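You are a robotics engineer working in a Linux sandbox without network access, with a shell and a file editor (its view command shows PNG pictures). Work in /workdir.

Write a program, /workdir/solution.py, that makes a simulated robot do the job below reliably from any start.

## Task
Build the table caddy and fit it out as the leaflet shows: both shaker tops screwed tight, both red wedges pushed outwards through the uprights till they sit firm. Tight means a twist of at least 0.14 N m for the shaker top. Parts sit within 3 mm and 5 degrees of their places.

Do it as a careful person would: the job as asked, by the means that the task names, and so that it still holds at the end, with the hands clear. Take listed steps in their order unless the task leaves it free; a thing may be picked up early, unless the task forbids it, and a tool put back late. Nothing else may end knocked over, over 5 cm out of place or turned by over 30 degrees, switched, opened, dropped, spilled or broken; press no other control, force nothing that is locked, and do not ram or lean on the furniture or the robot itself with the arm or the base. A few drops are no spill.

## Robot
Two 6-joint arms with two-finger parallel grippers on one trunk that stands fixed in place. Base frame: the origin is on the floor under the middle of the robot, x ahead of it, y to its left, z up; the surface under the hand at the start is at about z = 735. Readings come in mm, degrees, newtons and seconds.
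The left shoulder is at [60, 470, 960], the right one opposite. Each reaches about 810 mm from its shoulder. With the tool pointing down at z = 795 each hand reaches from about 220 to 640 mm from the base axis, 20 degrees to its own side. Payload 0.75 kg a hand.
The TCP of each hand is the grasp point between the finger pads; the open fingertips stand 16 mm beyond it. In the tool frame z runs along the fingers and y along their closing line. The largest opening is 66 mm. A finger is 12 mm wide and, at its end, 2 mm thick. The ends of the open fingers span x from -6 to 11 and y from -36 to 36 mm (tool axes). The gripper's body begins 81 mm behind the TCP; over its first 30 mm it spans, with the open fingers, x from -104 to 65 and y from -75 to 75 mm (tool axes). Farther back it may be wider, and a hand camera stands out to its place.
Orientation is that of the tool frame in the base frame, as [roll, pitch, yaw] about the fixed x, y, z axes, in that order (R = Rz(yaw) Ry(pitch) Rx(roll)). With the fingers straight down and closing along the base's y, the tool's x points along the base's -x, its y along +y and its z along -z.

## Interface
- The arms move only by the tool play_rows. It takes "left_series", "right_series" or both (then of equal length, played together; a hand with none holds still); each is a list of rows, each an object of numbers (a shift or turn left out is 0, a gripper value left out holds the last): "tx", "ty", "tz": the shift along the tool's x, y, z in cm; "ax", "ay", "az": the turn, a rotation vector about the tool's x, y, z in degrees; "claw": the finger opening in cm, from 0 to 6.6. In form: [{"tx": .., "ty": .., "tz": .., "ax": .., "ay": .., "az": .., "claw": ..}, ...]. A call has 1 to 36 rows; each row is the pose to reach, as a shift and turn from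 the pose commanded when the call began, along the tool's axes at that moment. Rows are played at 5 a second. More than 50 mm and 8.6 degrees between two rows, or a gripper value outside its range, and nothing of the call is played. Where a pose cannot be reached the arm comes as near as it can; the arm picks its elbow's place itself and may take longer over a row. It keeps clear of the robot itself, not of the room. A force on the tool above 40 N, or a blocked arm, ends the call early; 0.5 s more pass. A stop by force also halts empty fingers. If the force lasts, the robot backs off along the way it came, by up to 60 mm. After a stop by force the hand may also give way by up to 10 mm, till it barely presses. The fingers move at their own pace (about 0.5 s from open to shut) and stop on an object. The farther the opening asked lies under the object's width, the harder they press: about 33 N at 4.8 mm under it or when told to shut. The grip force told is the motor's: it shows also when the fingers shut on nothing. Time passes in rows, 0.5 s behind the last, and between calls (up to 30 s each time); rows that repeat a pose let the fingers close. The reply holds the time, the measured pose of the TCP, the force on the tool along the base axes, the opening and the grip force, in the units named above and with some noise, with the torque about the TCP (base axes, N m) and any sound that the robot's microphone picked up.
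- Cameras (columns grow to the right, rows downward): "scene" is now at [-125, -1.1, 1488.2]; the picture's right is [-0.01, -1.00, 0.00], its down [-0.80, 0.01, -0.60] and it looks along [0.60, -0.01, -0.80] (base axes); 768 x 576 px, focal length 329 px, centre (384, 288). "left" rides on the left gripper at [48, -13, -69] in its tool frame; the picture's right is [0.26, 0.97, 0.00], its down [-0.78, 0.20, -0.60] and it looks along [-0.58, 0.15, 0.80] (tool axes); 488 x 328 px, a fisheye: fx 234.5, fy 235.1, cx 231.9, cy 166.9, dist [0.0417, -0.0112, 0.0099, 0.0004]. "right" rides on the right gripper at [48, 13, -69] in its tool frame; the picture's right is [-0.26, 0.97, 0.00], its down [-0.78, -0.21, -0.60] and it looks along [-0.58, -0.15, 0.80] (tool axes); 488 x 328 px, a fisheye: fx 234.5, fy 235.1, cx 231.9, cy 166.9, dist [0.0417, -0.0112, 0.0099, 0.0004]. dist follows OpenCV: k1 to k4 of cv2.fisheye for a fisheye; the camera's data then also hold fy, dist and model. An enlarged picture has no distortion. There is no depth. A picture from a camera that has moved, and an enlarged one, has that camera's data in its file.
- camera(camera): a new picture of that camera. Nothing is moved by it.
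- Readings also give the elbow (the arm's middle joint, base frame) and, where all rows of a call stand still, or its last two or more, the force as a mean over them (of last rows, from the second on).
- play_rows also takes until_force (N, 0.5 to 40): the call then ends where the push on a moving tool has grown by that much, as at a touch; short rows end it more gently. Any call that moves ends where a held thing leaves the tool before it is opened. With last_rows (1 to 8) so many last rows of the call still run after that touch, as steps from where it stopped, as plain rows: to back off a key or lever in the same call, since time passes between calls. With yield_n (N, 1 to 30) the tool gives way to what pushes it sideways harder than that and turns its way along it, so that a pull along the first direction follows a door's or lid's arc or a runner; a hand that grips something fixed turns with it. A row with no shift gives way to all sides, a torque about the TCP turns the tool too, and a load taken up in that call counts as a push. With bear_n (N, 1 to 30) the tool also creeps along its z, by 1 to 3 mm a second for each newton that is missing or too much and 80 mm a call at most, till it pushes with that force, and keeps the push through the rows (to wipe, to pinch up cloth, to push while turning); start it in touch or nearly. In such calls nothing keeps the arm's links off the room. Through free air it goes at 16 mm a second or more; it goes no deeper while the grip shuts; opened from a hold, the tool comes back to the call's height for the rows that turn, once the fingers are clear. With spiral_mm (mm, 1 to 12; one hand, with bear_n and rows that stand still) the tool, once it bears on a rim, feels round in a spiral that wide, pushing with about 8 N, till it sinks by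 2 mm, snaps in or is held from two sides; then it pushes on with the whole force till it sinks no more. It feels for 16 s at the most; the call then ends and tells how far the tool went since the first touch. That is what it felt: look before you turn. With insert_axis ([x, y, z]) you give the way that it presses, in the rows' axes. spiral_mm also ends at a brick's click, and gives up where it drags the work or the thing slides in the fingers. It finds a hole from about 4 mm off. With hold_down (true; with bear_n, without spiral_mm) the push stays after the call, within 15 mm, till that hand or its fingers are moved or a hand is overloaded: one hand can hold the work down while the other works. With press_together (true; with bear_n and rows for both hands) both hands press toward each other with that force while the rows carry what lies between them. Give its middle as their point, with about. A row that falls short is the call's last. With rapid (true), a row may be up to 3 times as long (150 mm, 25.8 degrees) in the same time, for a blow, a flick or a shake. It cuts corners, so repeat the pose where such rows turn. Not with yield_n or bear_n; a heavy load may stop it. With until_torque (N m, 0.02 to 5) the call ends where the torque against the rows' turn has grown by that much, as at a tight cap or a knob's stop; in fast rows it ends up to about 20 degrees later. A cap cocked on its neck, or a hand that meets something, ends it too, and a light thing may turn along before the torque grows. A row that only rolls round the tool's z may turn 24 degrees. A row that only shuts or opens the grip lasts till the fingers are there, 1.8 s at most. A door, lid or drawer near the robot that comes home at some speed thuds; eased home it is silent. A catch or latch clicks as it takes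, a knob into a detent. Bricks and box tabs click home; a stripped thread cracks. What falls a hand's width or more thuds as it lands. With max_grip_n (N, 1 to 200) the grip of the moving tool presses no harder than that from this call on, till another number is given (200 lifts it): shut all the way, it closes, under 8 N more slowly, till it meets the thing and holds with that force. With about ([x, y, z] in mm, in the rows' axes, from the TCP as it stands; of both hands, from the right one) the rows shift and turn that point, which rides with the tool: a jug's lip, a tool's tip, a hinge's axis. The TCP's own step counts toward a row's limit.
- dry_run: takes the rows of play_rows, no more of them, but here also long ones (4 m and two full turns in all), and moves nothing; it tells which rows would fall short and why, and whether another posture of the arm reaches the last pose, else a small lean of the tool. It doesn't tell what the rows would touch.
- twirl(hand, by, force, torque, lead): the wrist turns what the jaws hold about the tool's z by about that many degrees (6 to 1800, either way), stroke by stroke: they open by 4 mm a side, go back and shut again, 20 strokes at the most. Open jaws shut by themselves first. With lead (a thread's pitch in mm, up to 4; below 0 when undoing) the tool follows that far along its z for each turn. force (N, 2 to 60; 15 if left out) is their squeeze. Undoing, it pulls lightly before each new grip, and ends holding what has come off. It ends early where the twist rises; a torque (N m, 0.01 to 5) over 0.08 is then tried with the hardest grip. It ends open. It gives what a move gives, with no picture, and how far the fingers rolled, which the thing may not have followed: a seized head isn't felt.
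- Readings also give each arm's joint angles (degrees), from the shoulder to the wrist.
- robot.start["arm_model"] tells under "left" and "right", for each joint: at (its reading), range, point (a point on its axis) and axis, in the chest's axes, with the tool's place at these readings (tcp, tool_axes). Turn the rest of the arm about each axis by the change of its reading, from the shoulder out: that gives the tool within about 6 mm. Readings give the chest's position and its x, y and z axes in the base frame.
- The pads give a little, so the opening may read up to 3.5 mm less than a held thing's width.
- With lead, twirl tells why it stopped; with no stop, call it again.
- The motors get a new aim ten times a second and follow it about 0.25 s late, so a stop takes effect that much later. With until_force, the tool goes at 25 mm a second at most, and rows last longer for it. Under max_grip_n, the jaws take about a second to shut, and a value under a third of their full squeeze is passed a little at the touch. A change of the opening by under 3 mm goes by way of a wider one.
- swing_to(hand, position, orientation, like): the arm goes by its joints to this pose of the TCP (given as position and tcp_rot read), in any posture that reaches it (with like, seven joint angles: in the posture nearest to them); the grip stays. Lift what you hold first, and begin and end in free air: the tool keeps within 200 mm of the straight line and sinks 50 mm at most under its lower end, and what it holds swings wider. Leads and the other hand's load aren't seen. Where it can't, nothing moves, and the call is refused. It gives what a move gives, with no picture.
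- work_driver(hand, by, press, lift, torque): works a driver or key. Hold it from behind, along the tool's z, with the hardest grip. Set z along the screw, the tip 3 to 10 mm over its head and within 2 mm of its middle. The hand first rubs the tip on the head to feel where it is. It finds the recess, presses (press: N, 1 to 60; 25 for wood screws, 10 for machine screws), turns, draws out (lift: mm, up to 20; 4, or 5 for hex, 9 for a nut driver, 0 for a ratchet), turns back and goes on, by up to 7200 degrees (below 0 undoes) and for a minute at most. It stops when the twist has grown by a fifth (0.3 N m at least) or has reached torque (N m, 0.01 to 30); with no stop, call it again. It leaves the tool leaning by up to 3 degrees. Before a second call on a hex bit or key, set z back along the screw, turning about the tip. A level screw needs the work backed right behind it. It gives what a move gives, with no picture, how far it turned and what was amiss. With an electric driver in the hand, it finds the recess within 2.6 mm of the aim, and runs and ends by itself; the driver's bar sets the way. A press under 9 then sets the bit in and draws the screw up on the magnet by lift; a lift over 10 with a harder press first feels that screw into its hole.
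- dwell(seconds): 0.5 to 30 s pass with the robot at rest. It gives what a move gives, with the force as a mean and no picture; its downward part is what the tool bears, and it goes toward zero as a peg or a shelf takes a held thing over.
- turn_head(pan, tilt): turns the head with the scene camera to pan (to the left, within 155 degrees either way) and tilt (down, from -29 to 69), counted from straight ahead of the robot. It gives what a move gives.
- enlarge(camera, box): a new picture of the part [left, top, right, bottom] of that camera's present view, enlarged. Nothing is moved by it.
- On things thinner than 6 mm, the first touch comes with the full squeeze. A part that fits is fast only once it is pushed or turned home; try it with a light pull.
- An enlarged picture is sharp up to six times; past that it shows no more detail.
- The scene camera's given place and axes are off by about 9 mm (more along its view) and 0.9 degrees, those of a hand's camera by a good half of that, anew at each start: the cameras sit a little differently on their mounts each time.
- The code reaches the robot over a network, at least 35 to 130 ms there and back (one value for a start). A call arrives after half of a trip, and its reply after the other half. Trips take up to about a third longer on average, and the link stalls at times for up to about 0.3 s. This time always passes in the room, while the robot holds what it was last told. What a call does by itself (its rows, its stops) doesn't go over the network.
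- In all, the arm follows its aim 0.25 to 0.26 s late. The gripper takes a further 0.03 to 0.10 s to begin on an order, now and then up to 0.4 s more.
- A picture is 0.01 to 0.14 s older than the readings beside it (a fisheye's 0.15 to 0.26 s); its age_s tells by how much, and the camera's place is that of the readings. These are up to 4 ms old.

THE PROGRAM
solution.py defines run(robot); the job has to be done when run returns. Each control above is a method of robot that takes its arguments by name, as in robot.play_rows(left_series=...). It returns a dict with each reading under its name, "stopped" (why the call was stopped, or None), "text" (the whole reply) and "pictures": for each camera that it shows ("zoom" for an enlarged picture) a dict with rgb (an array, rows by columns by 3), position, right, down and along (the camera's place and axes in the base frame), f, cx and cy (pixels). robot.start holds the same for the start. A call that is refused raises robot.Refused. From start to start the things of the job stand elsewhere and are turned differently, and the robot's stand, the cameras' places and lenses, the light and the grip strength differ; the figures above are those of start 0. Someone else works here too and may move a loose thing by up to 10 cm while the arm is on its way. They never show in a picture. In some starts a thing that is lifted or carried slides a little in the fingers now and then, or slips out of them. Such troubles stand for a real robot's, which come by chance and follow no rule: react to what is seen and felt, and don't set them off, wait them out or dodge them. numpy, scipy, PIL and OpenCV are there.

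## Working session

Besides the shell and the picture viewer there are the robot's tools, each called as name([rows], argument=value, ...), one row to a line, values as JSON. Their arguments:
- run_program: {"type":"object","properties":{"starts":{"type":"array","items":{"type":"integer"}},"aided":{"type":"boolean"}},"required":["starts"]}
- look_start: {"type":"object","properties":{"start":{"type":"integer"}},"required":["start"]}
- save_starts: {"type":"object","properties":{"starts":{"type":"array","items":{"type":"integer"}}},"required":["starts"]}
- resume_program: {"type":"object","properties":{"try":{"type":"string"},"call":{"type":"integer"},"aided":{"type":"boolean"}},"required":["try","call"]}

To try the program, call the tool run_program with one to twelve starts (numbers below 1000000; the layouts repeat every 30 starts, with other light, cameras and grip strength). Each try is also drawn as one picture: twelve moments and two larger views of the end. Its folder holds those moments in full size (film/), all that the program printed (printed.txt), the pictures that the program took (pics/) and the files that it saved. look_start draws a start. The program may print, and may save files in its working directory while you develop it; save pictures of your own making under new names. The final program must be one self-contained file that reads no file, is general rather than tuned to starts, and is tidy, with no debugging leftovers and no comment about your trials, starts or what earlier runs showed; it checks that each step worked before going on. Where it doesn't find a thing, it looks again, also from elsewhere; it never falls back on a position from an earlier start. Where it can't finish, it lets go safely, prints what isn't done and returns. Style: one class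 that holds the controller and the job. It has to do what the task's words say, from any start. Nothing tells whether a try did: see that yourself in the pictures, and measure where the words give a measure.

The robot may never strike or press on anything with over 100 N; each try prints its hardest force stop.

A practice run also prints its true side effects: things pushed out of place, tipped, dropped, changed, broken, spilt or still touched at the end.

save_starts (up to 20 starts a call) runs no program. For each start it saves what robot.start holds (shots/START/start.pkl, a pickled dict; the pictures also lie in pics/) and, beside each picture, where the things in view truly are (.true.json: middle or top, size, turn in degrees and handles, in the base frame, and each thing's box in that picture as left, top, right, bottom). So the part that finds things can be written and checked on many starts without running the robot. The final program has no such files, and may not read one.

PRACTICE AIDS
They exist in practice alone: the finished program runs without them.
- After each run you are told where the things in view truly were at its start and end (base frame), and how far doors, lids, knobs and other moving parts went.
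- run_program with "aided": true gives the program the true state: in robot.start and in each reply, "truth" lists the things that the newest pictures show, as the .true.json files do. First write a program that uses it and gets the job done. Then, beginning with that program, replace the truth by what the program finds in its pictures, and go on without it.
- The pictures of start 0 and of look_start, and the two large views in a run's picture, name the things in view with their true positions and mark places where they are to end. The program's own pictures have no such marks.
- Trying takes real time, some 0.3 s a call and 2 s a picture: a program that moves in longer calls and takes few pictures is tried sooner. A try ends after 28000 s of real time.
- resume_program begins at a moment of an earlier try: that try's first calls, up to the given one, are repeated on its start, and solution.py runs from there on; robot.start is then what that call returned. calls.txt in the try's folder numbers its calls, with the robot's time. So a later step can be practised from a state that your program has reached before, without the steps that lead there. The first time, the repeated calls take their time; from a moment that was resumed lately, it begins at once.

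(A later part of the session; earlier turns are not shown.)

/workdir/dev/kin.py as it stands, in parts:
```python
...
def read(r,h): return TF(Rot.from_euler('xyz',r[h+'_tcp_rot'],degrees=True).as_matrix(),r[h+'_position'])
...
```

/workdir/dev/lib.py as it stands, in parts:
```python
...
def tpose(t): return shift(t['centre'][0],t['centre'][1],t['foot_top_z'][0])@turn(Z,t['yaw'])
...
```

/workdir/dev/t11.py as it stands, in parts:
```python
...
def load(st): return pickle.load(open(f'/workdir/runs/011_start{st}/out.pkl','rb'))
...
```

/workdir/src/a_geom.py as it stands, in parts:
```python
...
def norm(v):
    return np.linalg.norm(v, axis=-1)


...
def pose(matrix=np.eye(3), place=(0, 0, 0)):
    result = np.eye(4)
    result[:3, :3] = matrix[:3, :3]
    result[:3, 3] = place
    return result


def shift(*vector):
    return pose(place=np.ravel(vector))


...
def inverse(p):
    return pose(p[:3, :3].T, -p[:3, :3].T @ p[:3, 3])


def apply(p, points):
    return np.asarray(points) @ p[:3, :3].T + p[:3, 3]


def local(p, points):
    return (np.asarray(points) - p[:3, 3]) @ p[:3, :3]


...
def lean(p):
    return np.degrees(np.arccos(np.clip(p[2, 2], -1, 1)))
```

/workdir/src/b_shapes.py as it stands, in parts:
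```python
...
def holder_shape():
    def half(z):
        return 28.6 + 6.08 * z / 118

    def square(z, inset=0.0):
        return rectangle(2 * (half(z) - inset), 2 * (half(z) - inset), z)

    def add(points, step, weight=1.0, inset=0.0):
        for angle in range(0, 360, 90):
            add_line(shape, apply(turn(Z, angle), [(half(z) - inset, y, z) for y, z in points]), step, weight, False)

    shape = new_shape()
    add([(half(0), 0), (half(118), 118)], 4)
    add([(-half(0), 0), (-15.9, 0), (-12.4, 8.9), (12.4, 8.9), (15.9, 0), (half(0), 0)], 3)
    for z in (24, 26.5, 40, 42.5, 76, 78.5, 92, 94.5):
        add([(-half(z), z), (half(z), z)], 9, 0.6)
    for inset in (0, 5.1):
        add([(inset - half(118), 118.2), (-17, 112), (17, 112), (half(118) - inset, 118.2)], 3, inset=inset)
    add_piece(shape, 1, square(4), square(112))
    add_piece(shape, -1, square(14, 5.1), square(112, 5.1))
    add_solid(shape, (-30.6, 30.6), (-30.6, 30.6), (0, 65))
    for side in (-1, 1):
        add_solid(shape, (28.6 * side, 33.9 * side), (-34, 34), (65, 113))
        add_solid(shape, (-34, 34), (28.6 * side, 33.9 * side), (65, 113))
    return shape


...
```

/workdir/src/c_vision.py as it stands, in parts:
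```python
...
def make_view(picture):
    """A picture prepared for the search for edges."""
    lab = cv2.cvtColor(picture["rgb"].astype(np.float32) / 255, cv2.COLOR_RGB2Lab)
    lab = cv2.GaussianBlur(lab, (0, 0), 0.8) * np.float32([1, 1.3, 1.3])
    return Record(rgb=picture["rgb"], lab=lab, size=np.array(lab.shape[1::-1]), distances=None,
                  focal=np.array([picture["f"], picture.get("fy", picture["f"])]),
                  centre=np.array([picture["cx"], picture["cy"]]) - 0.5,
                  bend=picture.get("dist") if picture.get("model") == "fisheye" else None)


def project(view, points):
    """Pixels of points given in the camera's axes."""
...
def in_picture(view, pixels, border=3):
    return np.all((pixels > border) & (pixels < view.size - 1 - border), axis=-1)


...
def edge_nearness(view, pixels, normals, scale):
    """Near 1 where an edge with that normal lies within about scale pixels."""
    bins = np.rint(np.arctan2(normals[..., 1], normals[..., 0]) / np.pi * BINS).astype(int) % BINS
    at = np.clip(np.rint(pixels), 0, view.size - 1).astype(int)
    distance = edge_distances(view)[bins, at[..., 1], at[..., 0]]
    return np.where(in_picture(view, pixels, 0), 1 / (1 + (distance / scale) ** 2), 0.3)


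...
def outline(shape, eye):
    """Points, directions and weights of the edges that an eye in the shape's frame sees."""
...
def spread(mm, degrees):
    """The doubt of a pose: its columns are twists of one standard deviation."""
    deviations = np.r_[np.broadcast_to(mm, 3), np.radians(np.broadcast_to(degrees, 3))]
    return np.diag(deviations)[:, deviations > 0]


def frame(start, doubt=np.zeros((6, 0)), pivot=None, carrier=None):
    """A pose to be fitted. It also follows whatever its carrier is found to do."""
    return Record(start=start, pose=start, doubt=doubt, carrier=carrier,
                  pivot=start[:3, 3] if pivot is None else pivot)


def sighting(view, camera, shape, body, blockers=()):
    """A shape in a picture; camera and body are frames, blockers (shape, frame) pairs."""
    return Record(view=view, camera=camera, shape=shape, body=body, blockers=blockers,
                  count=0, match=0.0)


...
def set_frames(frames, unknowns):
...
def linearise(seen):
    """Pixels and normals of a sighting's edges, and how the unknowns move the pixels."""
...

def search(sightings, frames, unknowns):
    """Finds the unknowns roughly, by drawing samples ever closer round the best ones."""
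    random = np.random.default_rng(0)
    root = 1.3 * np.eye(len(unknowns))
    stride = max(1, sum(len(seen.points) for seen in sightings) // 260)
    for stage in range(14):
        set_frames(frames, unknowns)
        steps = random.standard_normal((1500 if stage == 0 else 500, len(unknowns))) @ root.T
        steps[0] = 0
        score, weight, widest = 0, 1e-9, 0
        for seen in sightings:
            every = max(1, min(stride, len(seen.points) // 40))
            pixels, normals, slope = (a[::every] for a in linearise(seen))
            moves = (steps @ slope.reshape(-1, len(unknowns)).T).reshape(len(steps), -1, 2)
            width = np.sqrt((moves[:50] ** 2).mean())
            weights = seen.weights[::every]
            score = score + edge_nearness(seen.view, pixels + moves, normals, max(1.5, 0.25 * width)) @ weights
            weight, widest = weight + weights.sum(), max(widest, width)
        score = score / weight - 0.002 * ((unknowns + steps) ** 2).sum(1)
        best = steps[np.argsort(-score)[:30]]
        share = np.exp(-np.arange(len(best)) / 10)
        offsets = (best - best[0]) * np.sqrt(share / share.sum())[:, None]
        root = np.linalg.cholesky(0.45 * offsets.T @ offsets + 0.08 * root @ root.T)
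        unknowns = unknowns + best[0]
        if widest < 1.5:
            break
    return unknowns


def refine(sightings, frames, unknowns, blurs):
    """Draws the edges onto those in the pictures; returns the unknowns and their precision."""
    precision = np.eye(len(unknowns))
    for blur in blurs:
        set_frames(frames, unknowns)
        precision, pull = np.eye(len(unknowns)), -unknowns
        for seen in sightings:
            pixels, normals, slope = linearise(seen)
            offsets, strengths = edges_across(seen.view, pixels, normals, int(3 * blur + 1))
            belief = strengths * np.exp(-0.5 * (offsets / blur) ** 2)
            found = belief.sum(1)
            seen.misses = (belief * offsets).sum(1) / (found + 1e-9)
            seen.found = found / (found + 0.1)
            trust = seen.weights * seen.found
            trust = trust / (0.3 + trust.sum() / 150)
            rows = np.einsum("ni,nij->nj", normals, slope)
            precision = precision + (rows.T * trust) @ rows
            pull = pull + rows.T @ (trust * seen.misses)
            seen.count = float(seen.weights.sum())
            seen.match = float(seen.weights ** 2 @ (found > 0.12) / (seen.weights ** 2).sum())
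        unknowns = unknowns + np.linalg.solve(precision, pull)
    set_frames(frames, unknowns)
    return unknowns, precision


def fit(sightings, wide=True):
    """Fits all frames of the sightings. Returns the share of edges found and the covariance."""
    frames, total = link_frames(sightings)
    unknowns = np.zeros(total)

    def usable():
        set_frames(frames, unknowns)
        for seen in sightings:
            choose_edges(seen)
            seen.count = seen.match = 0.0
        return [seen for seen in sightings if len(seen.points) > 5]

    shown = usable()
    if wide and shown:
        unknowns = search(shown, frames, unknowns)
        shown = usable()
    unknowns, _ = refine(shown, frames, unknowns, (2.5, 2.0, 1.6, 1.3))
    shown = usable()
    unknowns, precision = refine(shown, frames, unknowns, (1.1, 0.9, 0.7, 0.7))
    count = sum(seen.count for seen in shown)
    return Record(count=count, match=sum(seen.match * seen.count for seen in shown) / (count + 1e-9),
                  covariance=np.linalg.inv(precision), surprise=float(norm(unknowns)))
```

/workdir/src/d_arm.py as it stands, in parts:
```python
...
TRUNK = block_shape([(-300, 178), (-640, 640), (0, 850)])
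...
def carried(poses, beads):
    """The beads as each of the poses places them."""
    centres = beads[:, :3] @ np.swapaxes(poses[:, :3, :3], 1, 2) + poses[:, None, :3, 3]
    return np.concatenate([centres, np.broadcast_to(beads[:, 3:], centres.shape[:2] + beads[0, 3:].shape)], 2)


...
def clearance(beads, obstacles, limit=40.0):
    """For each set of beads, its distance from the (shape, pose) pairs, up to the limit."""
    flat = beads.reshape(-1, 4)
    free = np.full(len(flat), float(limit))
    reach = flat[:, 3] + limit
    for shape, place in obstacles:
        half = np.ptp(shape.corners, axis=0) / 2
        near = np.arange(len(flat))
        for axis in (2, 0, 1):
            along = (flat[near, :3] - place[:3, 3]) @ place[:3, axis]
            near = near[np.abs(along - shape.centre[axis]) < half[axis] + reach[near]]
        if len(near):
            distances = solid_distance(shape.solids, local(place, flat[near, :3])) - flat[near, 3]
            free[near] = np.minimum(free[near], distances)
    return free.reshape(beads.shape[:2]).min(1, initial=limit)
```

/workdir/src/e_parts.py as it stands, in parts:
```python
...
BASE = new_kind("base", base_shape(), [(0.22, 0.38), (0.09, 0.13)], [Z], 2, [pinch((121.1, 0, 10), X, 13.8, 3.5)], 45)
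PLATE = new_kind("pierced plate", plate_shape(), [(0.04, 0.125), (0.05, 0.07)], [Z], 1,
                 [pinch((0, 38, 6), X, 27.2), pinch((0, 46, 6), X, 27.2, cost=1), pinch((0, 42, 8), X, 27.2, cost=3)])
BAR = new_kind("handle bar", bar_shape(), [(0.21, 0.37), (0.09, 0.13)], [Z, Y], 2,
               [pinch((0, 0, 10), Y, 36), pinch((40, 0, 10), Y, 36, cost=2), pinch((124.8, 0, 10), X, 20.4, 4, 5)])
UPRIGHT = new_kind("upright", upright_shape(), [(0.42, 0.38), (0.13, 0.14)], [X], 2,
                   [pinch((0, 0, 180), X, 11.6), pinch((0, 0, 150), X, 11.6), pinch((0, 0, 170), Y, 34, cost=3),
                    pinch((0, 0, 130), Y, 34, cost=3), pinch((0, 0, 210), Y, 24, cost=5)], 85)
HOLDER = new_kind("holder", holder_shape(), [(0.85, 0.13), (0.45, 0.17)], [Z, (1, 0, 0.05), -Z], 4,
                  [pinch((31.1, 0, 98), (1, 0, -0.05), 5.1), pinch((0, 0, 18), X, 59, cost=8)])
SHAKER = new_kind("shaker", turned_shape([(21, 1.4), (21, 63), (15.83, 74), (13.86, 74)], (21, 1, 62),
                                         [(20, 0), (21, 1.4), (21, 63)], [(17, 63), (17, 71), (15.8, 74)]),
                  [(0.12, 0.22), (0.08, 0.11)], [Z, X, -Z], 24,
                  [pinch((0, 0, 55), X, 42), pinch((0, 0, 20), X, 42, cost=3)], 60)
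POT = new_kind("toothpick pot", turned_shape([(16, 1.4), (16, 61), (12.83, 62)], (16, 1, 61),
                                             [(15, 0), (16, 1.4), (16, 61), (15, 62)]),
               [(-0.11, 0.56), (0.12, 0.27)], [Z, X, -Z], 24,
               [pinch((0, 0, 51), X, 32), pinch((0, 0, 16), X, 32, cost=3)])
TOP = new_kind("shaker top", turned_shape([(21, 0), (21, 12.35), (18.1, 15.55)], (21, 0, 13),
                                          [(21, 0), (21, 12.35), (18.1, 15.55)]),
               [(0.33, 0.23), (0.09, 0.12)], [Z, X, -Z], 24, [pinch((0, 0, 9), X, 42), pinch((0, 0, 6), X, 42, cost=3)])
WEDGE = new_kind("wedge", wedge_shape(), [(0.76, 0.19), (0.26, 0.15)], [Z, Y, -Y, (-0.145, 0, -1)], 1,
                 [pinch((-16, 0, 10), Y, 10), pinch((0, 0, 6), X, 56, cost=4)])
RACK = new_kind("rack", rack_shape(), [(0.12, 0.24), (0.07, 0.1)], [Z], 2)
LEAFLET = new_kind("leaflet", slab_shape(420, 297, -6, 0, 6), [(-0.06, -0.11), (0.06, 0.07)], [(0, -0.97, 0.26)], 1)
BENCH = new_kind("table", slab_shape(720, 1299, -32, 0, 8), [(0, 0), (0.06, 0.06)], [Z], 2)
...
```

```bash
cd /workdir; python3 - <<'E'
s=open('src/e_parts.py').read()
s=s.replace("[(-0.06, -0.11), (0.06, 0.07)], [(0, -0.97, 0.26)]","[(-0.07, -0.12), (0.07, 0.08)], [(0, 0.87, 0.49)]")
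open('src/e_parts.py','w').write(s)
s=open('src/d_arm.py').read()
s=s.replace('''"""For each set of beads, its distance from the (shape, pose) pairs, up to the limit."""''','''"""The distance of each bead from the (shape, pose) pairs, up to the limit."""''').replace("return free.reshape(beads.shape[:2]).min(1, initial=limit)","return free.reshape(beads.shape[:-1])")
open('src/d_arm.py','w').write(s)
s=open('src/c_vision.py').read()
a=s.index('def search('); b=s.index('def refine(')
s=s[:a]+'''def search(sightings, frames, unknowns, columns):
    """Finds some of the unknowns roughly, by drawing samples ever closer round the best ones."""
    random = np.random.default_rng(0)
    unknowns = unknowns.copy()
    root = 1.3 * np.eye(len(unknowns[columns]))
    stride = max(1, sum(len(seen.points) for seen in sightings) // 260)
    for stage in range(14):
        set_frames(frames, unknowns)
        steps = random.standard_normal(((250 if stage == 0 else 80) * len(root), len(root))) @ root.T
        steps[0] = 0
        score, weight, widest = 0, 1e-9, 0
        for seen in sightings:
            every = max(1, min(stride, len(seen.points) // 40))
            pixels, normals, slope = (a[::every] for a in linearise(seen))
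            moves = (steps @ slope[..., columns].reshape(-1, len(root)).T).reshape(len(steps), -1, 2)
            width = np.sqrt((moves[:50] ** 2).mean())
            weights = seen.weights[::every]
            score = score + edge_nearness(seen.view, pixels + moves, normals, max(1.5, 0.25 * width)) @ weights
            weight, widest = weight + weights.sum(), max(widest, width)
        score = score / weight - 0.003 * ((unknowns[columns] + steps) ** 2).sum(1)
        best = steps[np.argsort(-score)[:5 * len(root)]]
        share = np.exp(-3 * np.arange(len(best)) / len(best))
        offsets = (best - best[0]) * np.sqrt(share / share.sum())[:, None]
        root = np.linalg.cholesky(0.45 * offsets.T @ offsets + 0.08 * root @ root.T)
        unknowns[columns] += best[0]
        if widest < 1.5:
            break
    return unknowns


def search_frames(sightings, frames, unknowns):
    """Searches for one frame after the other, the most doubtful first."""
    slopes = [linearise(seen)[2] for seen in sightings]
    widths = np.array([[np.sqrt((slope[..., item.columns] ** 2).sum(2).mean()) for slope in slopes]
                       for item in frames])
    for k in np.argsort(-widths.max(1)):
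        if widths[k].max() > 1.5:
            touched = [seen for seen, width in zip(sightings, widths[k]) if width > 0.01]
            unknowns = search(touched, frames, unknowns, frames[k].columns)
    return unknowns


'''+s[b:]
s=s.replace("unknowns = search(shown, frames, unknowns)","unknowns = search_frames(shown, frames, unknowns)")
s=s.replace('''    return Record(rgb=picture["rgb"], lab=lab, size=np.array(lab.shape[1::-1]), distances=None,
''','''    logs = np.log(cv2.GaussianBlur(picture["rgb"].astype(np.float32), (0, 0), 0.8) + 6)
    return Record(rgb=picture["rgb"], lab=lab, tint=logs[..., :2] - logs[..., 1:], distances=None,
                  size=np.array(lab.shape[1::-1]),
''')
open('src/c_vision.py','w').write(s)
E
cat > src/f_find.py <<'E'
# ---------------------------------------------------------------- finding parts

def silhouettes(view, camera, bodies):
    """Which pixels the (shape, pose) pairs cover."""
    mask = np.zeros(view.size[::-1], np.uint8)
    for shape, place in bodies:
        for hull in shape.hulls:
            ahead = local(camera, apply(place, hull))
            if (ahead[:, 2] > 8).sum() > 2:
                pixels = np.clip(project(view, ahead[ahead[:, 2] > 8]), -9000, 9000)
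                cv2.fillConvexPoly(mask, cv2.convexHull(np.rint(pixels).astype(np.int32)), 1)
    return mask > 0


def likeness(view, kind):
    """For each pixel, from 0 to 1, how well it has the colour of that kind of part."""
    return 1 / (1 + (((view.tint - kind.colour[0]) / kind.colour[1]) ** 2).sum(2) ** 2)


def colour_share(view, camera, kind, place, blockers):
    """How well the part's visible pixels have its colour, and what share of it is visible."""
    whole = silhouettes(view, camera, [(kind.shape, place)])
    shown = whole & ~silhouettes(view, camera, blockers)
    framed = in_picture(view, project(view, local(camera, apply(place, kind.shape.corners)))).mean()
    return likeness(view, kind)[shown].sum() / (shown.sum() + 1), framed * shown.sum() / (whole.sum() + 1)


def planar(states):
    """Poses from rows of x, y, z and the turn about z."""
    states = np.asarray(states, float)
    poses = np.zeros(states.shape[:-1] + (4, 4)) + np.eye(4)
    poses[..., 0, 0] = poses[..., 1, 1] = np.cos(states[..., 3])
    poses[..., 1, 0] = np.sin(states[..., 3])
    poses[..., 0, 1] = -poses[..., 1, 0]
    poses[..., :3, 3] = states[..., :3]
    return poses


def propose(view, camera, kind, rest, known, level, allowed):
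    """(score, pose) pairs at which a part lying so would cover a patch of its colour."""
    random = np.random.default_rng(0)
    like = likeness(view, kind)
    rows, columns = np.nonzero(cv2.erode(((like > 0.55) & ~known).astype(np.uint8), np.ones((3, 3))))
    rays = np.c_[(np.c_[columns, rows] - view.centre) / view.focal, np.ones(len(rows))] @ camera[:3, :3].T
    middle = apply(rest, kind.shape.centre)
    seeds = camera[:3, 3] + rays * ((level + middle[2] - camera[2, 3]) / np.minimum(rays[:, 2:], -1e-3))
    seeds = seeds[allowed(seeds)]
    seeds = seeds[np.unique(np.rint(seeds[:, :2] * 3 / kind.shape.radius), axis=0, return_index=True)[1]]
    if not len(seeds):
        return []
    body = apply(rest, random.choice(kind.beads[:, :3], 90)) - middle
    half = np.abs(body).max(0)
    points = middle + np.vstack([body * (1 - np.minimum(2 / half, 0.5)), body * (1.08 + 5 / half)])
    inside, outside = np.where(known, 0.5, like), np.where(known, 0.6, like)

    def scores(states):
        pixels = project(view, local(camera, carried(planar(states), points)))
        shown = in_picture(view, pixels, 0)
        u, v = np.moveaxis(np.clip(np.rint(pixels), 0, view.size - 1).astype(int), -1, 0)
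        return (np.where(shown, inside[v, u], 0.4)[:, :90].mean(1)
                - 0.6 * np.where(shown, outside[v, u], 0.6)[:, 90:].mean(1))

    states = np.c_[random.choice(seeds[:, :2], 1500), np.full(1500, level), random.uniform(-np.pi, np.pi, 1500)]
    states = states[np.argsort(-scores(states))[:60]]
    for size in 0.35 * 0.7 ** np.arange(8):
        steps = random.standard_normal((len(states), 12, 4)) * size * [kind.shape.radius, kind.shape.radius, 0, 1.5]
        steps[:, 0] = 0
        tried = states[:, None] + steps
        states = tried[np.arange(len(states)), scores(tried.reshape(-1, 4)).reshape(len(states), -1).argmax(1)]
    found = []
    for score, state in sorted(zip(scores(states), states), key=lambda pair: -pair[0]):
        place = planar(state) @ rest
        if score > 0.25 and not any(alike(kind, place, other, 0.4 * kind.shape.radius, 20) for _, other in found):
            found.append((score, place))
    return found


def nearest_turn(kind, place, like):
    """Of the poses in which the part looks the same, the one turned most like the given one."""
    twins = place @ kind.turns
    return twins[np.einsum("nij,ij->n", twins[:, :3, :3], like[:3, :3]).argmax()]


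def misfit(kind, first, second):
    """Distance of the centres and angle in degrees between two poses of a part."""
    distance = norm(apply(first, kind.shape.centre) - apply(second, kind.shape.centre))
    if kind.symmetry > 4:
        return distance, lean(inverse(first) @ second)
    return distance, gap(nearest_turn(kind, first, second), second)[1]


def alike(kind, first, second, mm, degrees):
    distance, angle = misfit(kind, first, second)
    return distance < mm and angle < degrees


E
cd dev; cat > t13.py <<'E'
from lib import *
KN={'caddy base':BASE,'pierced plate':PLATE,'handle bar':BAR,'dark upright':UPRIGHT,'lacquered holder':HOLDER,'red wedge':WEDGE,'spice shaker':SHAKER,'shaker top':TOP,'toothpick pot':POT}
C=pickle.load(open('cams.pkl','rb'))
for st in (0,2,7,14,18,27):
    D=pickle.load(open(f'/workdir/runs/011_start{st}/out.pkl','rb')); T=[r for t,r in D if t=='scene'][0]['truth']; cam=C[st]
    V=[make_view(r['pictures']['zoom']) for t,r in D if t=='wide']
    g=np.array([(x,y,735) for x in range(320,700,20) for y in range(-500,500,20)]); a=[]
    for v in V:
        px=project(v,local(cam,g)); px=px[in_picture(v,px)].astype(int); a.append(v.tint[px[:,1],px[:,0]])
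    a=np.vstack(a); ref=np.median(a,0)
    for k in range(3): ref=np.median(a[norm(a-ref)<.06],0)
    for v in V: v.tint-=ref
    known=[(TRUNK,np.eye(4))]; t0=time.time(); print(st)
    for kind,n in((RACK,1),(HOLDER,2),(PLATE,1),(BASE,1),(LEAFLET,1),(BAR,1),(SHAKER,2),(POT,1),(TOP,2),(WEDGE,2)):
        c=[]
        for v in V:
            m=cv2.dilate(silhouettes(v,cam,known).astype(np.uint8),np.ones((3,3)))>0
            c+=[(s,p,v) for s,p in propose(v,cam,kind,kind.rests[0],m,735,lambda p:(p[:,0]>190)&(p[:,0]<850)&(abs(p[:,1])<750))]
        c.sort(key=lambda x:-x[0]); o=[]; got=0; done=[]
        for s,p,v in c:
            if any(alike(kind,p,q,8,15) for q in done) or len(done)>n+1: continue
            b=frame(p,spread([4,4,0],[0,0,5*60/kind.shape.radius*(kind.symmetry<5)])); f=fit([sighting(v,frame(cam),kind.shape,b,[(a,frame(q)) for a,q in known])]); done.append(p)
            e=min([(*misfit(kind,p,tpose(t)),*misfit(kind,b.pose,tpose(t))) for t in T if KN.get(t['name']) is kind] or [(0,0,0,0)])
            o.append('[%.2f m%.2f %.0f/%.0f>%.1f/%.0f]'%(s,f.match,*e))
            if f.match>.65 and got<n:
                known.append((kind.shape,b.pose)); got+=1
                if kind is RACK: known+=[(UPRIGHT.shape,b.pose@shift(x,0,3)) for x in(-40,40)]
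        print('  ',kind.name,*o)
    print(time.time()-t0)
E
export OMP_NUM_THREADS=1; time python3 t13.py
```

```text
0
   rack [0.53 m0.84 0/0>0.0/0] [0.45 m0.22 0/0>0.0/0] [0.44 m0.27 0/0>0.0/0]
   holder [0.54 m0.31 12/39>12.6/39] [0.47 m0.36 21/18>19.5/13] [0.46 m0.98 5/16>5.5/0] [0.44 m0.36 18/27>15.0/24]
   pierced plate [0.51 m0.60 27/2>22.6/0] [0.45 m0.34 18/179>21.1/180] [0.42 m0.36 30/172>20.8/180]
   base [0.58 m0.97 2/0>0.7/0] [0.46 m0.15 50/60>52.8/59] [0.45 m0.24 27/29>29.9/26]
   leaflet [0.26 m0.00 0/0>0.0/0] [0.25 m0.46 0/0>0.0/0]
   handle bar [0.60 m0.96 11/1>0.3/0] [0.51 m0.58 63/0>55.0/0] [0.49 m0.60 63/1>56.0/0]
   shaker [0.69 m0.96 2/0>0.1/0] [0.61 m0.95 19/0>0.1/0] [0.57 m0.54 36/0>16.1/0] [0.53 m0.95 1/0>0.1/0]
   toothpick pot [0.68 m0.98 1/0>0.7/0]
   shaker top [0.79 m0.94 1/0>0.8/0] [0.75 m0.95 2/0>0.3/0] [0.67 m0.95 8/0>0.4/0] [0.66 m0.95 9/0>0.8/0]
   wedge [0.69 m1.00 1/8>0.2/0] [0.67 m0.63 798/10>799.3/6] [0.65 m0.89 9/159>0.4/164] [0.64 m0.98 1/1>0.4/0]
5.026021718978882
2
   rack [0.52 m0.74 0/0>0.0/0] [0.41 m0.66 0/0>0.0/0] [0.41 m0.24 0/0>0.0/0]
   holder [0.47 m0.28 27/39>36.6/42] [0.45 m0.98 6/2>5.2/0] [0.45 m0.26 18/43>18.8/41] [0.41 m0.29 36/6>27.7/6]
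   pierced plate [0.49 m0.48 23/2>21.4/0] [0.43 m0.26 33/175>24.5/177] [0.37 m0.25 36/91>32.1/90]
   base [0.58 m0.96 6/0>0.5/0] [0.47 m0.15 10/66>10.1/68] [0.46 m0.14 29/42>31.6/44]
   leaflet [0.29 m0.54 0/0>0.0/0] [0.25 m0.40 0/0>0.0/0]
   handle bar [0.43 m0.36 964/53>964.7/54] [0.39 m0.94 6/3>0.3/0] [0.37 m0.27 885/84>876.0/87]
   shaker [0.58 m0.98 15/0>0.5/0] [0.49 m0.98 7/0>0.5/0] [0.45 m0.24 35/0>44.9/0] [0.40 m0.30 1050/0>1045.5/0]
   toothpick pot [0.74 m1.00 1/0>0.2/0]
   shaker top [0.81 m0.96 1/0>0.8/0] [0.75 m0.95 2/0>0.9/0] [0.70 m0.40 935/0>930.3/0] [0.65 m0.94 7/0>0.9/0]
   wedge [0.94 m0.89 5/177>8.4/179] [0.94 m0.93 0/1>0.4/0] [0.87 m0.79 18/179>8.5/179] [0.86 m0.94 13/2>0.4/0]
4.477742910385132
7
   rack [0.53 m0.83 0/0>0.0/0] [0.52 m0.90 0/0>0.0/0] [0.46 m0.27 0/0>0.0/0]
   holder [0.52 m0.31 35/22>28.2/13] [0.50 m0.42 15/44>19.0/41] [0.47 m0.34 21/42>16.5/34] [0.44 m0.97 5/4>5.4/0]
   pierced plate [0.36 m0.32 24/178>20.9/180] [0.35 m0.50 28/0>22.3/0] [0.31 m0.24 32/160>32.9/160]
   base [0.58 m0.95 8/0>0.3/0] [0.47 m0.17 8/67>5.6/68] [0.46 m0.13 28/24>28.2/24]
   leaflet [0.31 m0.00 0/0>0.0/0] [0.27 m0.39 0/0>0.0/0] [0.25 m0.36 0/0>0.0/0]
   handle bar [0.51 m0.95 15/1>0.6/0] [0.50 m0.69 45/1>33.6/0] [0.42 m0.44 77/1>71.0/0]
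   shaker [0.57 m0.90 8/0>0.4/0] [0.52 m0.51 25/0>18.4/0] [0.52 m0.94 1/0>0.2/0] [0.51 m0.19 1027/0>1027.8/0]
   toothpick pot [0.73 m1.00 2/0>0.5/0]
   shaker top [0.76 m0.96 1/0>0.4/0] [0.69 m0.95 2/0>0.8/0] [0.67 m0.96 9/0>0.4/0] [0.64 m0.95 11/0>0.8/0]
   wedge [0.77 m1.00 2/3>0.7/0] [0.76 m0.63 481/15>481.3/18] [0.75 m0.61 481/22>479.3/17] [0.69 m0.97 2/0>0.3/0]
4.531983852386475
14
   rack [0.48 m0.85 0/0>0.0/0] [0.42 m0.27 0/0>0.0/0] [0.41 m0.14 0/0>0.0/0]
   holder [0.59 m0.41 35/2>27.0/2] [0.59 m0.95 6/3>5.6/0] [0.47 m0.35 15/34>12.2/28] [0.45 m0.97 17/4>5.0/1]
   pierced plate [0.38 m0.56 34/1>21.9/0] [0.35 m0.20 27/155>22.2/157] [0.32 m0.31 26/179>22.2/179]
   base [0.54 m0.96 6/2>0.1/0] [0.47 m0.22 12/65>8.3/65] [0.46 m0.17 12/32>14.3/34]
   leaflet [0.35 m0.00 0/0>0.0/0] [0.32 m0.47 0/0>0.0/0] [0.30 m0.28 0/0>0.0/0]
   handle bar [0.54 m0.90 2/1>0.3/0] [0.41 m0.46 78/0>77.3/0] [0.41 m0.54 59/0>51.3/0]
   shaker [0.58 m0.88 17/0>0.5/0] [0.52 m0.60 35/0>20.7/0] [0.48 m0.25 752/0>755.3/0] [0.47 m0.20 796/0>789.7/0]
   toothpick pot [0.69 m1.00 2/0>0.4/0] [0.58 m1.00 20/0>0.4/0] [0.39 m1.00 11/0>0.5/0]
   shaker top [0.80 m0.95 1/0>0.6/0] [0.78 m0.95 2/0>0.7/0] [0.67 m0.95 13/0>0.6/0] [0.67 m0.96 8/0>0.7/0]
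   wedge [0.93 m0.85 3/1>0.6/0] [0.92 m0.85 9/179>6.6/180] [0.87 m0.83 4/180>6.6/180] [0.85 m0.79 11/3>0.6/1]
4.513287782669067
18
   rack [0.55 m0.85 0/0>0.0/0] [0.53 m0.90 0/0>0.0/0] [0.48 m0.26 0/0>0.0/0]
   holder [0.51 m0.28 13/32>9.8/27] [0.49 m0.38 13/36>12.5/36] [0.47 m0.27 40/34>42.6/37] [0.46 m0.97 17/7>5.5/0]
   pierced plate [0.52 m0.56 26/3>22.6/0] [0.46 m0.30 29/173>23.5/180] [0.37 m0.19 33/20>30.1/17]
   base [0.58 m0.95 2/0>0.2/0] [0.49 m0.11 19/22>23.5/21] [0.48 m0.12 44/65>47.4/66]
   leaflet [0.27 m0.00 0/0>0.0/0]
   handle bar [0.63 m0.94 7/0>0.3/0] [0.51 m0.50 79/1>76.2/0] [0.48 m0.54 79/2>83.2/0]
   shaker [0.55 m0.99 5/0>0.4/0] [0.50 m0.21 899/0>897.8/0] [0.47 m0.19 875/0>878.4/0] [0.46 m0.30 882/0>880.9/0]
   toothpick pot [0.77 m0.98 1/0>0.8/0]
   shaker top [0.81 m0.95 1/0>0.8/0] [0.78 m0.94 2/0>0.3/0] [0.67 m0.94 9/0>0.9/0] [0.67 m0.95 7/0>0.3/0]
   wedge [0.86 m0.99 1/1>0.4/0] [0.81 m0.99 11/5>0.4/0] [0.77 m0.71 1/179>3.9/179] [0.71 m0.66 4/176>6.2/172]
4.517700910568237
27
   rack [0.54 m0.80 0/0>0.0/0] [0.53 m0.28 0/0>0.0/0] [0.47 m0.39 0/0>0.0/0]
   holder [0.57 m1.00 6/3>5.1/0] [0.52 m0.32 21/39>15.2/37] [0.51 m0.35 30/0>22.1/1] [0.50 m0.98 8/28>5.4/1]
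   pierced plate [0.48 m0.57 25/1>22.5/0] [0.47 m0.31 30/170>23.6/180] [0.41 m0.19 31/170>24.1/170]
   base [0.59 m0.89 2/0>0.7/0] [0.46 m0.15 14/66>9.4/68] [0.46 m0.13 30/22>24.1/21]
   leaflet [0.31 m0.38 0/0>0.0/0] [0.28 m0.24 0/0>0.0/0] [0.27 m0.22 0/0>0.0/0]
   handle bar [0.62 m0.94 6/1>0.2/0] [0.51 m0.64 59/0>54.9/0] [0.50 m0.59 59/1>49.3/0]
   shaker [0.60 m0.97 6/0>0.1/0] [0.60 m1.00 2/0>0.3/0] [0.60 m0.51 28/0>8.9/0] [0.54 m0.47 24/0>9.6/0]
   toothpick pot [0.75 m1.00 1/0>0.4/0] [0.60 m0.99 16/0>0.3/0] [0.37 m1.00 20/0>0.7/0]
   shaker top [0.75 m0.91 2/0>0.8/0] [0.75 m0.91 0/0>0.3/0] [0.64 m0.34 818/0>820.6/0] [0.58 m0.36 811/0>807.8/0]
   wedge [0.90 m1.00 3/1>0.3/0] [0.87 m0.83 10/179>10.1/179] [0.85 m0.81 4/180>10.0/179] [0.72 m0.99 1/3>0.5/1]
4.5305798053741455
real	0m28.489s
user	0m27.986s
sys	0m0.492s
```

```bash
cd /workdir; python3 - <<'E'
s=open('src/b_shapes.py').read()
s=s.replace("square(4), square(112))","square(0), square(112))")
open('src/b_shapes.py','w').write(s)
s=open('src/f_find.py').read()
a=s.index('def propose('); b=s.index('def nearest_turn(')
s=s[:a]+'''def on_level(view, camera, pixels, z):
    """The points at that height which the pixels of an undistorted picture show."""
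    rays = np.c_[(pixels - view.centre) / view.focal, np.ones(len(pixels))] @ camera[:3, :3].T
    return camera[:3, 3] + rays * ((z - camera[2, 3]) / np.minimum(rays[:, 2:], -1e-3))


def outlines_round(shape, rest, across, above, random, sides=16):
    """A sample of the visible edges (points, and points further along) from each side."""
    samples = []
    for angle in np.arange(sides) * 2 * np.pi / sides:
        points, directions, weights = outline(shape, local(rest, [across * np.cos(angle), across * np.sin(angle), above]))
        chosen = random.choice(len(points), 120, p=weights ** 3 / (weights ** 3).sum())
        samples.append(apply(rest, np.vstack([points[chosen], points[chosen] + directions[chosen]])))
    return np.array(samples)


def propose(view, camera, kind, rest, known, level, allowed):
    """(score, pose) pairs at which a part lying so explains a patch of its colour and its edges."""
    random, radius = np.random.default_rng(0), kind.shape.radius
    like, middle, eye = likeness(view, kind), apply(rest, kind.shape.centre), camera[:3, 3]
    patches = cv2.erode(((like > 0.55) & ~known).astype(np.uint8), np.ones((3, 3)))
    seeds = on_level(view, camera, np.argwhere(patches)[:, ::-1], level + middle[2])
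    seeds = seeds[allowed(seeds)]
    seeds = seeds[np.unique(np.rint(seeds[:, :2] * 5 / radius) @ [1, 1e4], return_index=True)[1]]
    if not len(seeds):
        return []
    body = apply(rest, random.choice(kind.beads[:, :3], 60)) - middle
    half = np.abs(body).max(0)
    body = middle + np.vstack([body * (1 - np.minimum(2 / half, 0.5)), body * (1.08 + 5 / half)])
    inside, outside = np.where(known, 0.5, like), np.where(known, 0.6, like)
    sight = np.median(eye - seeds, axis=0)
    edges = outlines_round(kind.shape, rest, norm(sight[:2]), sight[2], random)

    def scores(states, blur=None):
        poses = inverse(camera) @ planar(states)
        pixels = project(view, carried(poses, body))
        shown = in_picture(view, pixels, 0)
        u, v = np.moveaxis(np.clip(np.rint(pixels), 0, view.size - 1).astype(int), -1, 0)
        score = (np.where(shown, inside[v, u], 0.4)[:, :60].mean(1)
                 - 0.6 * np.where(shown, outside[v, u], 0.6)[:, 60:].mean(1))
        if blur:
            bearing = np.arctan2(eye[1] - states[:, 1], eye[0] - states[:, 0]) - states[:, 3]
            seen = edges[np.rint(bearing / (2 * np.pi) * len(edges)).astype(int) % len(edges)]
            pixels, further = np.split(project(view, seen @ poses[:, :3, :3].swapaxes(1, 2) + poses[:, None, :3, 3]), 2, 1)
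            scale = max(1.5, blur * view.focal[0] / norm(sight))
            score = 0.6 * score + edge_nearness(view, pixels, (further - pixels)[..., ::-1] * [1, -1], scale).mean(1)
        return score

    states = np.c_[random.choice(seeds[:, :2], 2500), np.full(2500, level), random.uniform(-np.pi, np.pi, 2500)]
    score = scores(states)
    states = states[np.argsort(-score)[:min(500, 1 + (score > 0.15).sum())]]
    score = scores(states, 0.08 * radius)
    for stage, size in enumerate(0.22 * 0.68 ** np.arange(9)):
        states = states[np.argsort(-score)[:50 - 4 * stage]]
        steps = random.standard_normal((len(states), 14, 4)) * size * [radius, radius, 0, 1.5]
        steps[:, 0] = 0
        tried = states[:, None] + steps
        score = scores(tried.reshape(-1, 4), 0.35 * size * radius).reshape(len(states), -1)
        states, score = tried[np.arange(len(states)), score.argmax(1)], score.max(1)
    found = []
    for k in np.argsort(-score):
        place = planar(states[k]) @ rest
        if score[k] > 0.45 and not any(alike(kind, place, other, 0.3 * radius, 15) for _, other in found):
            found.append((score[k], place))
    return found


'''+s[b:]
open('src/f_find.py','w').write(s)
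s=open('dev/t13.py').read()
s=s.replace("        for v in V:\n            m=","        for v in V if kind is not LEAFLET else [W]:\n            m=").replace("    for v in V: v.tint-=ref","    W=make_view([r for t,r in D if t=='scene'][0]['pictures']['scene'])\n    for v in V+[W]: v.tint-=ref").replace("m,735,lambda","m,751 if kind is PLATE else 735,lambda").replace("(abs(p[:,1])<750)","(abs(p[:,1])<620)").replace("len(done)>n+1","len(done)>n").replace("print('  ',kind.name,*o)","print('  ',kind.name[:7],*o,end='')")
open('dev/t13.py','w').write(s)
E
cd dev; export OMP_NUM_THREADS=1; time python3 t13.py
```

```text
0
   rack [0.98 m0.89 0/0>0.0/0] [0.56 m0.32 0/0>0.0/0]   holder [1.12 m0.98 1/0>0.5/0] [1.08 m0.98 0/0>0.3/0]   pierced [0.96 m0.90 0/0>0.1/0] [0.64 m0.67 0/180>0.0/180]   base [1.24 m0.97 1/0>0.7/0] [0.58 m0.53 30/90>29.9/90]   leaflet [1.15 m0.97 0/0>0.0/0] [1.10 m1.00 0/0>0.0/0]   handle  [1.25 m0.96 1/0>0.3/0] [0.50 m0.40 119/0>116.9/1]   shaker [1.29 m0.95 0/0>0.1/0] [1.24 m0.95 0/0>0.1/0] [0.70 m0.36 934/0>935.6/0]   toothpi [1.38 m0.97 1/0>0.7/0] [0.51 m0.74 663/0>661.8/0]   shaker  [1.35 m0.94 1/0>0.4/0] [1.34 m0.95 0/0>0.8/0] [0.50 m0.47 497/0>496.6/0]   wedge [1.33 m1.00 0/0>0.2/0] [1.26 m0.98 0/0>0.4/0] [0.65 m0.62 389/128>388.2/129]4.541411876678467
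2
   rack [0.91 m0.83 0/0>0.0/0] [0.68 m0.65 0/0>0.0/0]   holder [1.10 m0.98 0/0>0.2/0] [1.09 m0.99 0/0>0.2/0]   pierced [1.09 m0.85 0/0>0.1/0] [0.64 m0.61 0/180>0.1/180]   base [1.19 m0.96 1/1>0.5/0]   leaflet [1.18 m1.00 0/0>0.0/0] [1.05 m0.99 0/0>0.0/0]   handle  [0.84 m0.94 0/0>0.3/0] [0.48 m0.00 103/3>102.7/3]   shaker [1.28 m0.98 1/0>0.5/0] [0.60 m0.49 298/0>298.2/0] [0.60 m0.52 248/0>247.5/0]   toothpi [1.44 m1.00 0/0>0.2/0] [0.46 m0.59 554/0>553.1/0]   shaker  [1.28 m0.96 1/0>0.9/0] [1.26 m0.95 1/0>0.9/0] [0.77 m0.38 929/0>930.3/0]   wedge [1.37 m0.95 0/0>0.4/0] [1.37 m0.80 7/179>8.2/179] [1.25 m0.96 1/0>0.3/0]4.164774656295776
7
   rack [0.95 m0.84 0/0>0.0/0] [0.62 m0.58 0/0>0.0/0]   holder [1.13 m0.98 0/1>0.4/0] [1.08 m0.97 0/0>0.5/0]   pierced [0.93 m0.89 0/1>0.1/0] [0.57 m0.62 1/180>0.0/180]   base [1.28 m0.95 0/0>0.3/0]   leaflet [1.18 m1.00 0/0>0.0/0] [1.10 m0.96 0/0>0.0/0]   handle  [1.18 m0.95 1/0>0.6/0] [0.55 m0.47 61/1>61.1/0]   shaker [1.21 m0.91 0/0>0.4/0] [1.19 m0.94 0/0>0.2/0] [0.59 m0.63 509/0>508.1/0]   toothpi [1.38 m1.00 0/0>0.5/0] [0.49 m0.66 568/0>567.3/0]   shaker  [1.36 m0.96 0/0>0.4/0] [1.33 m0.95 0/0>0.8/0] [0.63 m0.33 904/0>905.3/0]   wedge [1.37 m1.00 0/0>0.7/0] [1.25 m0.98 0/1>0.3/0] [1.10 m0.85 1/169>0.9/169]4.228046417236328
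14
   rack [0.93 m0.77 0/0>0.0/0] [0.51 m0.44 0/0>0.0/0]   holder [1.25 m0.94 0/0>0.2/0] [1.08 m0.98 0/1>0.3/0]   pierced [0.95 m0.89 0/0>0.2/0] [0.56 m0.66 1/180>0.2/180]   base [1.24 m0.96 0/0>0.1/0]   leaflet [1.12 m0.95 0/0>0.0/0] [1.02 m0.92 0/0>0.0/0]   handle  [1.15 m0.90 1/0>0.3/0] [0.51 m0.50 135/0>132.1/0]   shaker [1.26 m0.88 1/0>0.5/0] [1.13 m0.94 0/0>0.1/0] [0.53 m0.29 690/0>689.9/0]   toothpi [1.39 m1.00 0/0>0.4/0]   shaker  [1.35 m0.97 1/0>0.6/0] [1.32 m0.96 0/0>0.7/0] [0.70 m0.39 915/0>919.8/0]   wedge [1.39 m0.85 1/0>0.5/0] [1.35 m0.99 0/0>0.4/0] [1.24 m0.85 7/180>6.6/180]4.400878667831421
18
   rack [0.96 m0.85 0/0>0.0/0] [0.95 m0.88 0/0>0.0/0]   holder [1.11 m0.98 0/0>0.7/0] [1.09 m0.97 0/0>0.3/0] [0.46 m0.50 33/10>25.5/12]   pierced [1.05 m0.85 0/0>0.0/0] [0.66 m0.60 0/180>0.1/180]   base [1.25 m0.95 0/0>0.2/0] [0.54 m0.33 31/90>29.2/90]   leaflet [1.14 m0.99 0/0>0.0/0] [1.00 m0.93 0/0>0.0/0]   handle  [1.21 m0.94 1/1>0.3/0] [0.69 m0.63 45/0>38.4/0]   shaker [1.23 m0.99 0/0>0.4/0] [0.60 m0.64 308/0>307.6/0]   toothpi [1.42 m1.00 1/0>0.8/0] [0.52 m0.66 501/0>489.6/0]   shaker  [1.34 m0.95 1/0>0.8/0] [1.31 m0.94 0/0>0.3/0] [0.67 m0.33 938/0>937.8/0]   wedge [1.32 m0.99 0/1>0.4/0] [1.24 m0.97 1/0>0.4/0] [0.53 m0.38 696/157>678.9/151]4.429620027542114
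27
   rack [0.94 m0.80 0/0>0.0/0] [0.48 m0.41 0/0>0.0/0]   holder [1.25 m1.00 0/0>0.2/0] [1.12 m0.98 0/0>0.2/0]   pierced [1.06 m0.83 0/0>0.0/0]   base [1.20 m0.89 1/0>0.7/0] [0.51 m0.38 30/89>32.1/90]   leaflet [1.20 m1.00 0/0>0.0/0] [1.05 m0.95 0/0>0.0/0]   handle  [1.20 m0.94 1/0>0.2/0] [0.63 m0.71 78/0>66.2/0]   shaker [1.28 m0.98 0/0>0.1/0] [1.25 m1.00 1/0>0.3/0] [0.62 m0.61 601/0>600.5/0]   toothpi [1.42 m0.99 0/0>0.4/0] [0.52 m0.69 526/0>513.1/0]   shaker  [1.33 m0.92 0/0>0.3/0] [1.30 m0.89 1/0>0.8/0] [0.66 m0.35 808/0>808.3/0]   wedge [1.39 m1.00 0/0>0.3/0] [1.29 m0.99 1/1>0.5/1] [1.23 m0.83 10/179>10.1/179]4.423687934875488
real	0m27.006s
user	0m26.681s
sys	0m0.368s
```

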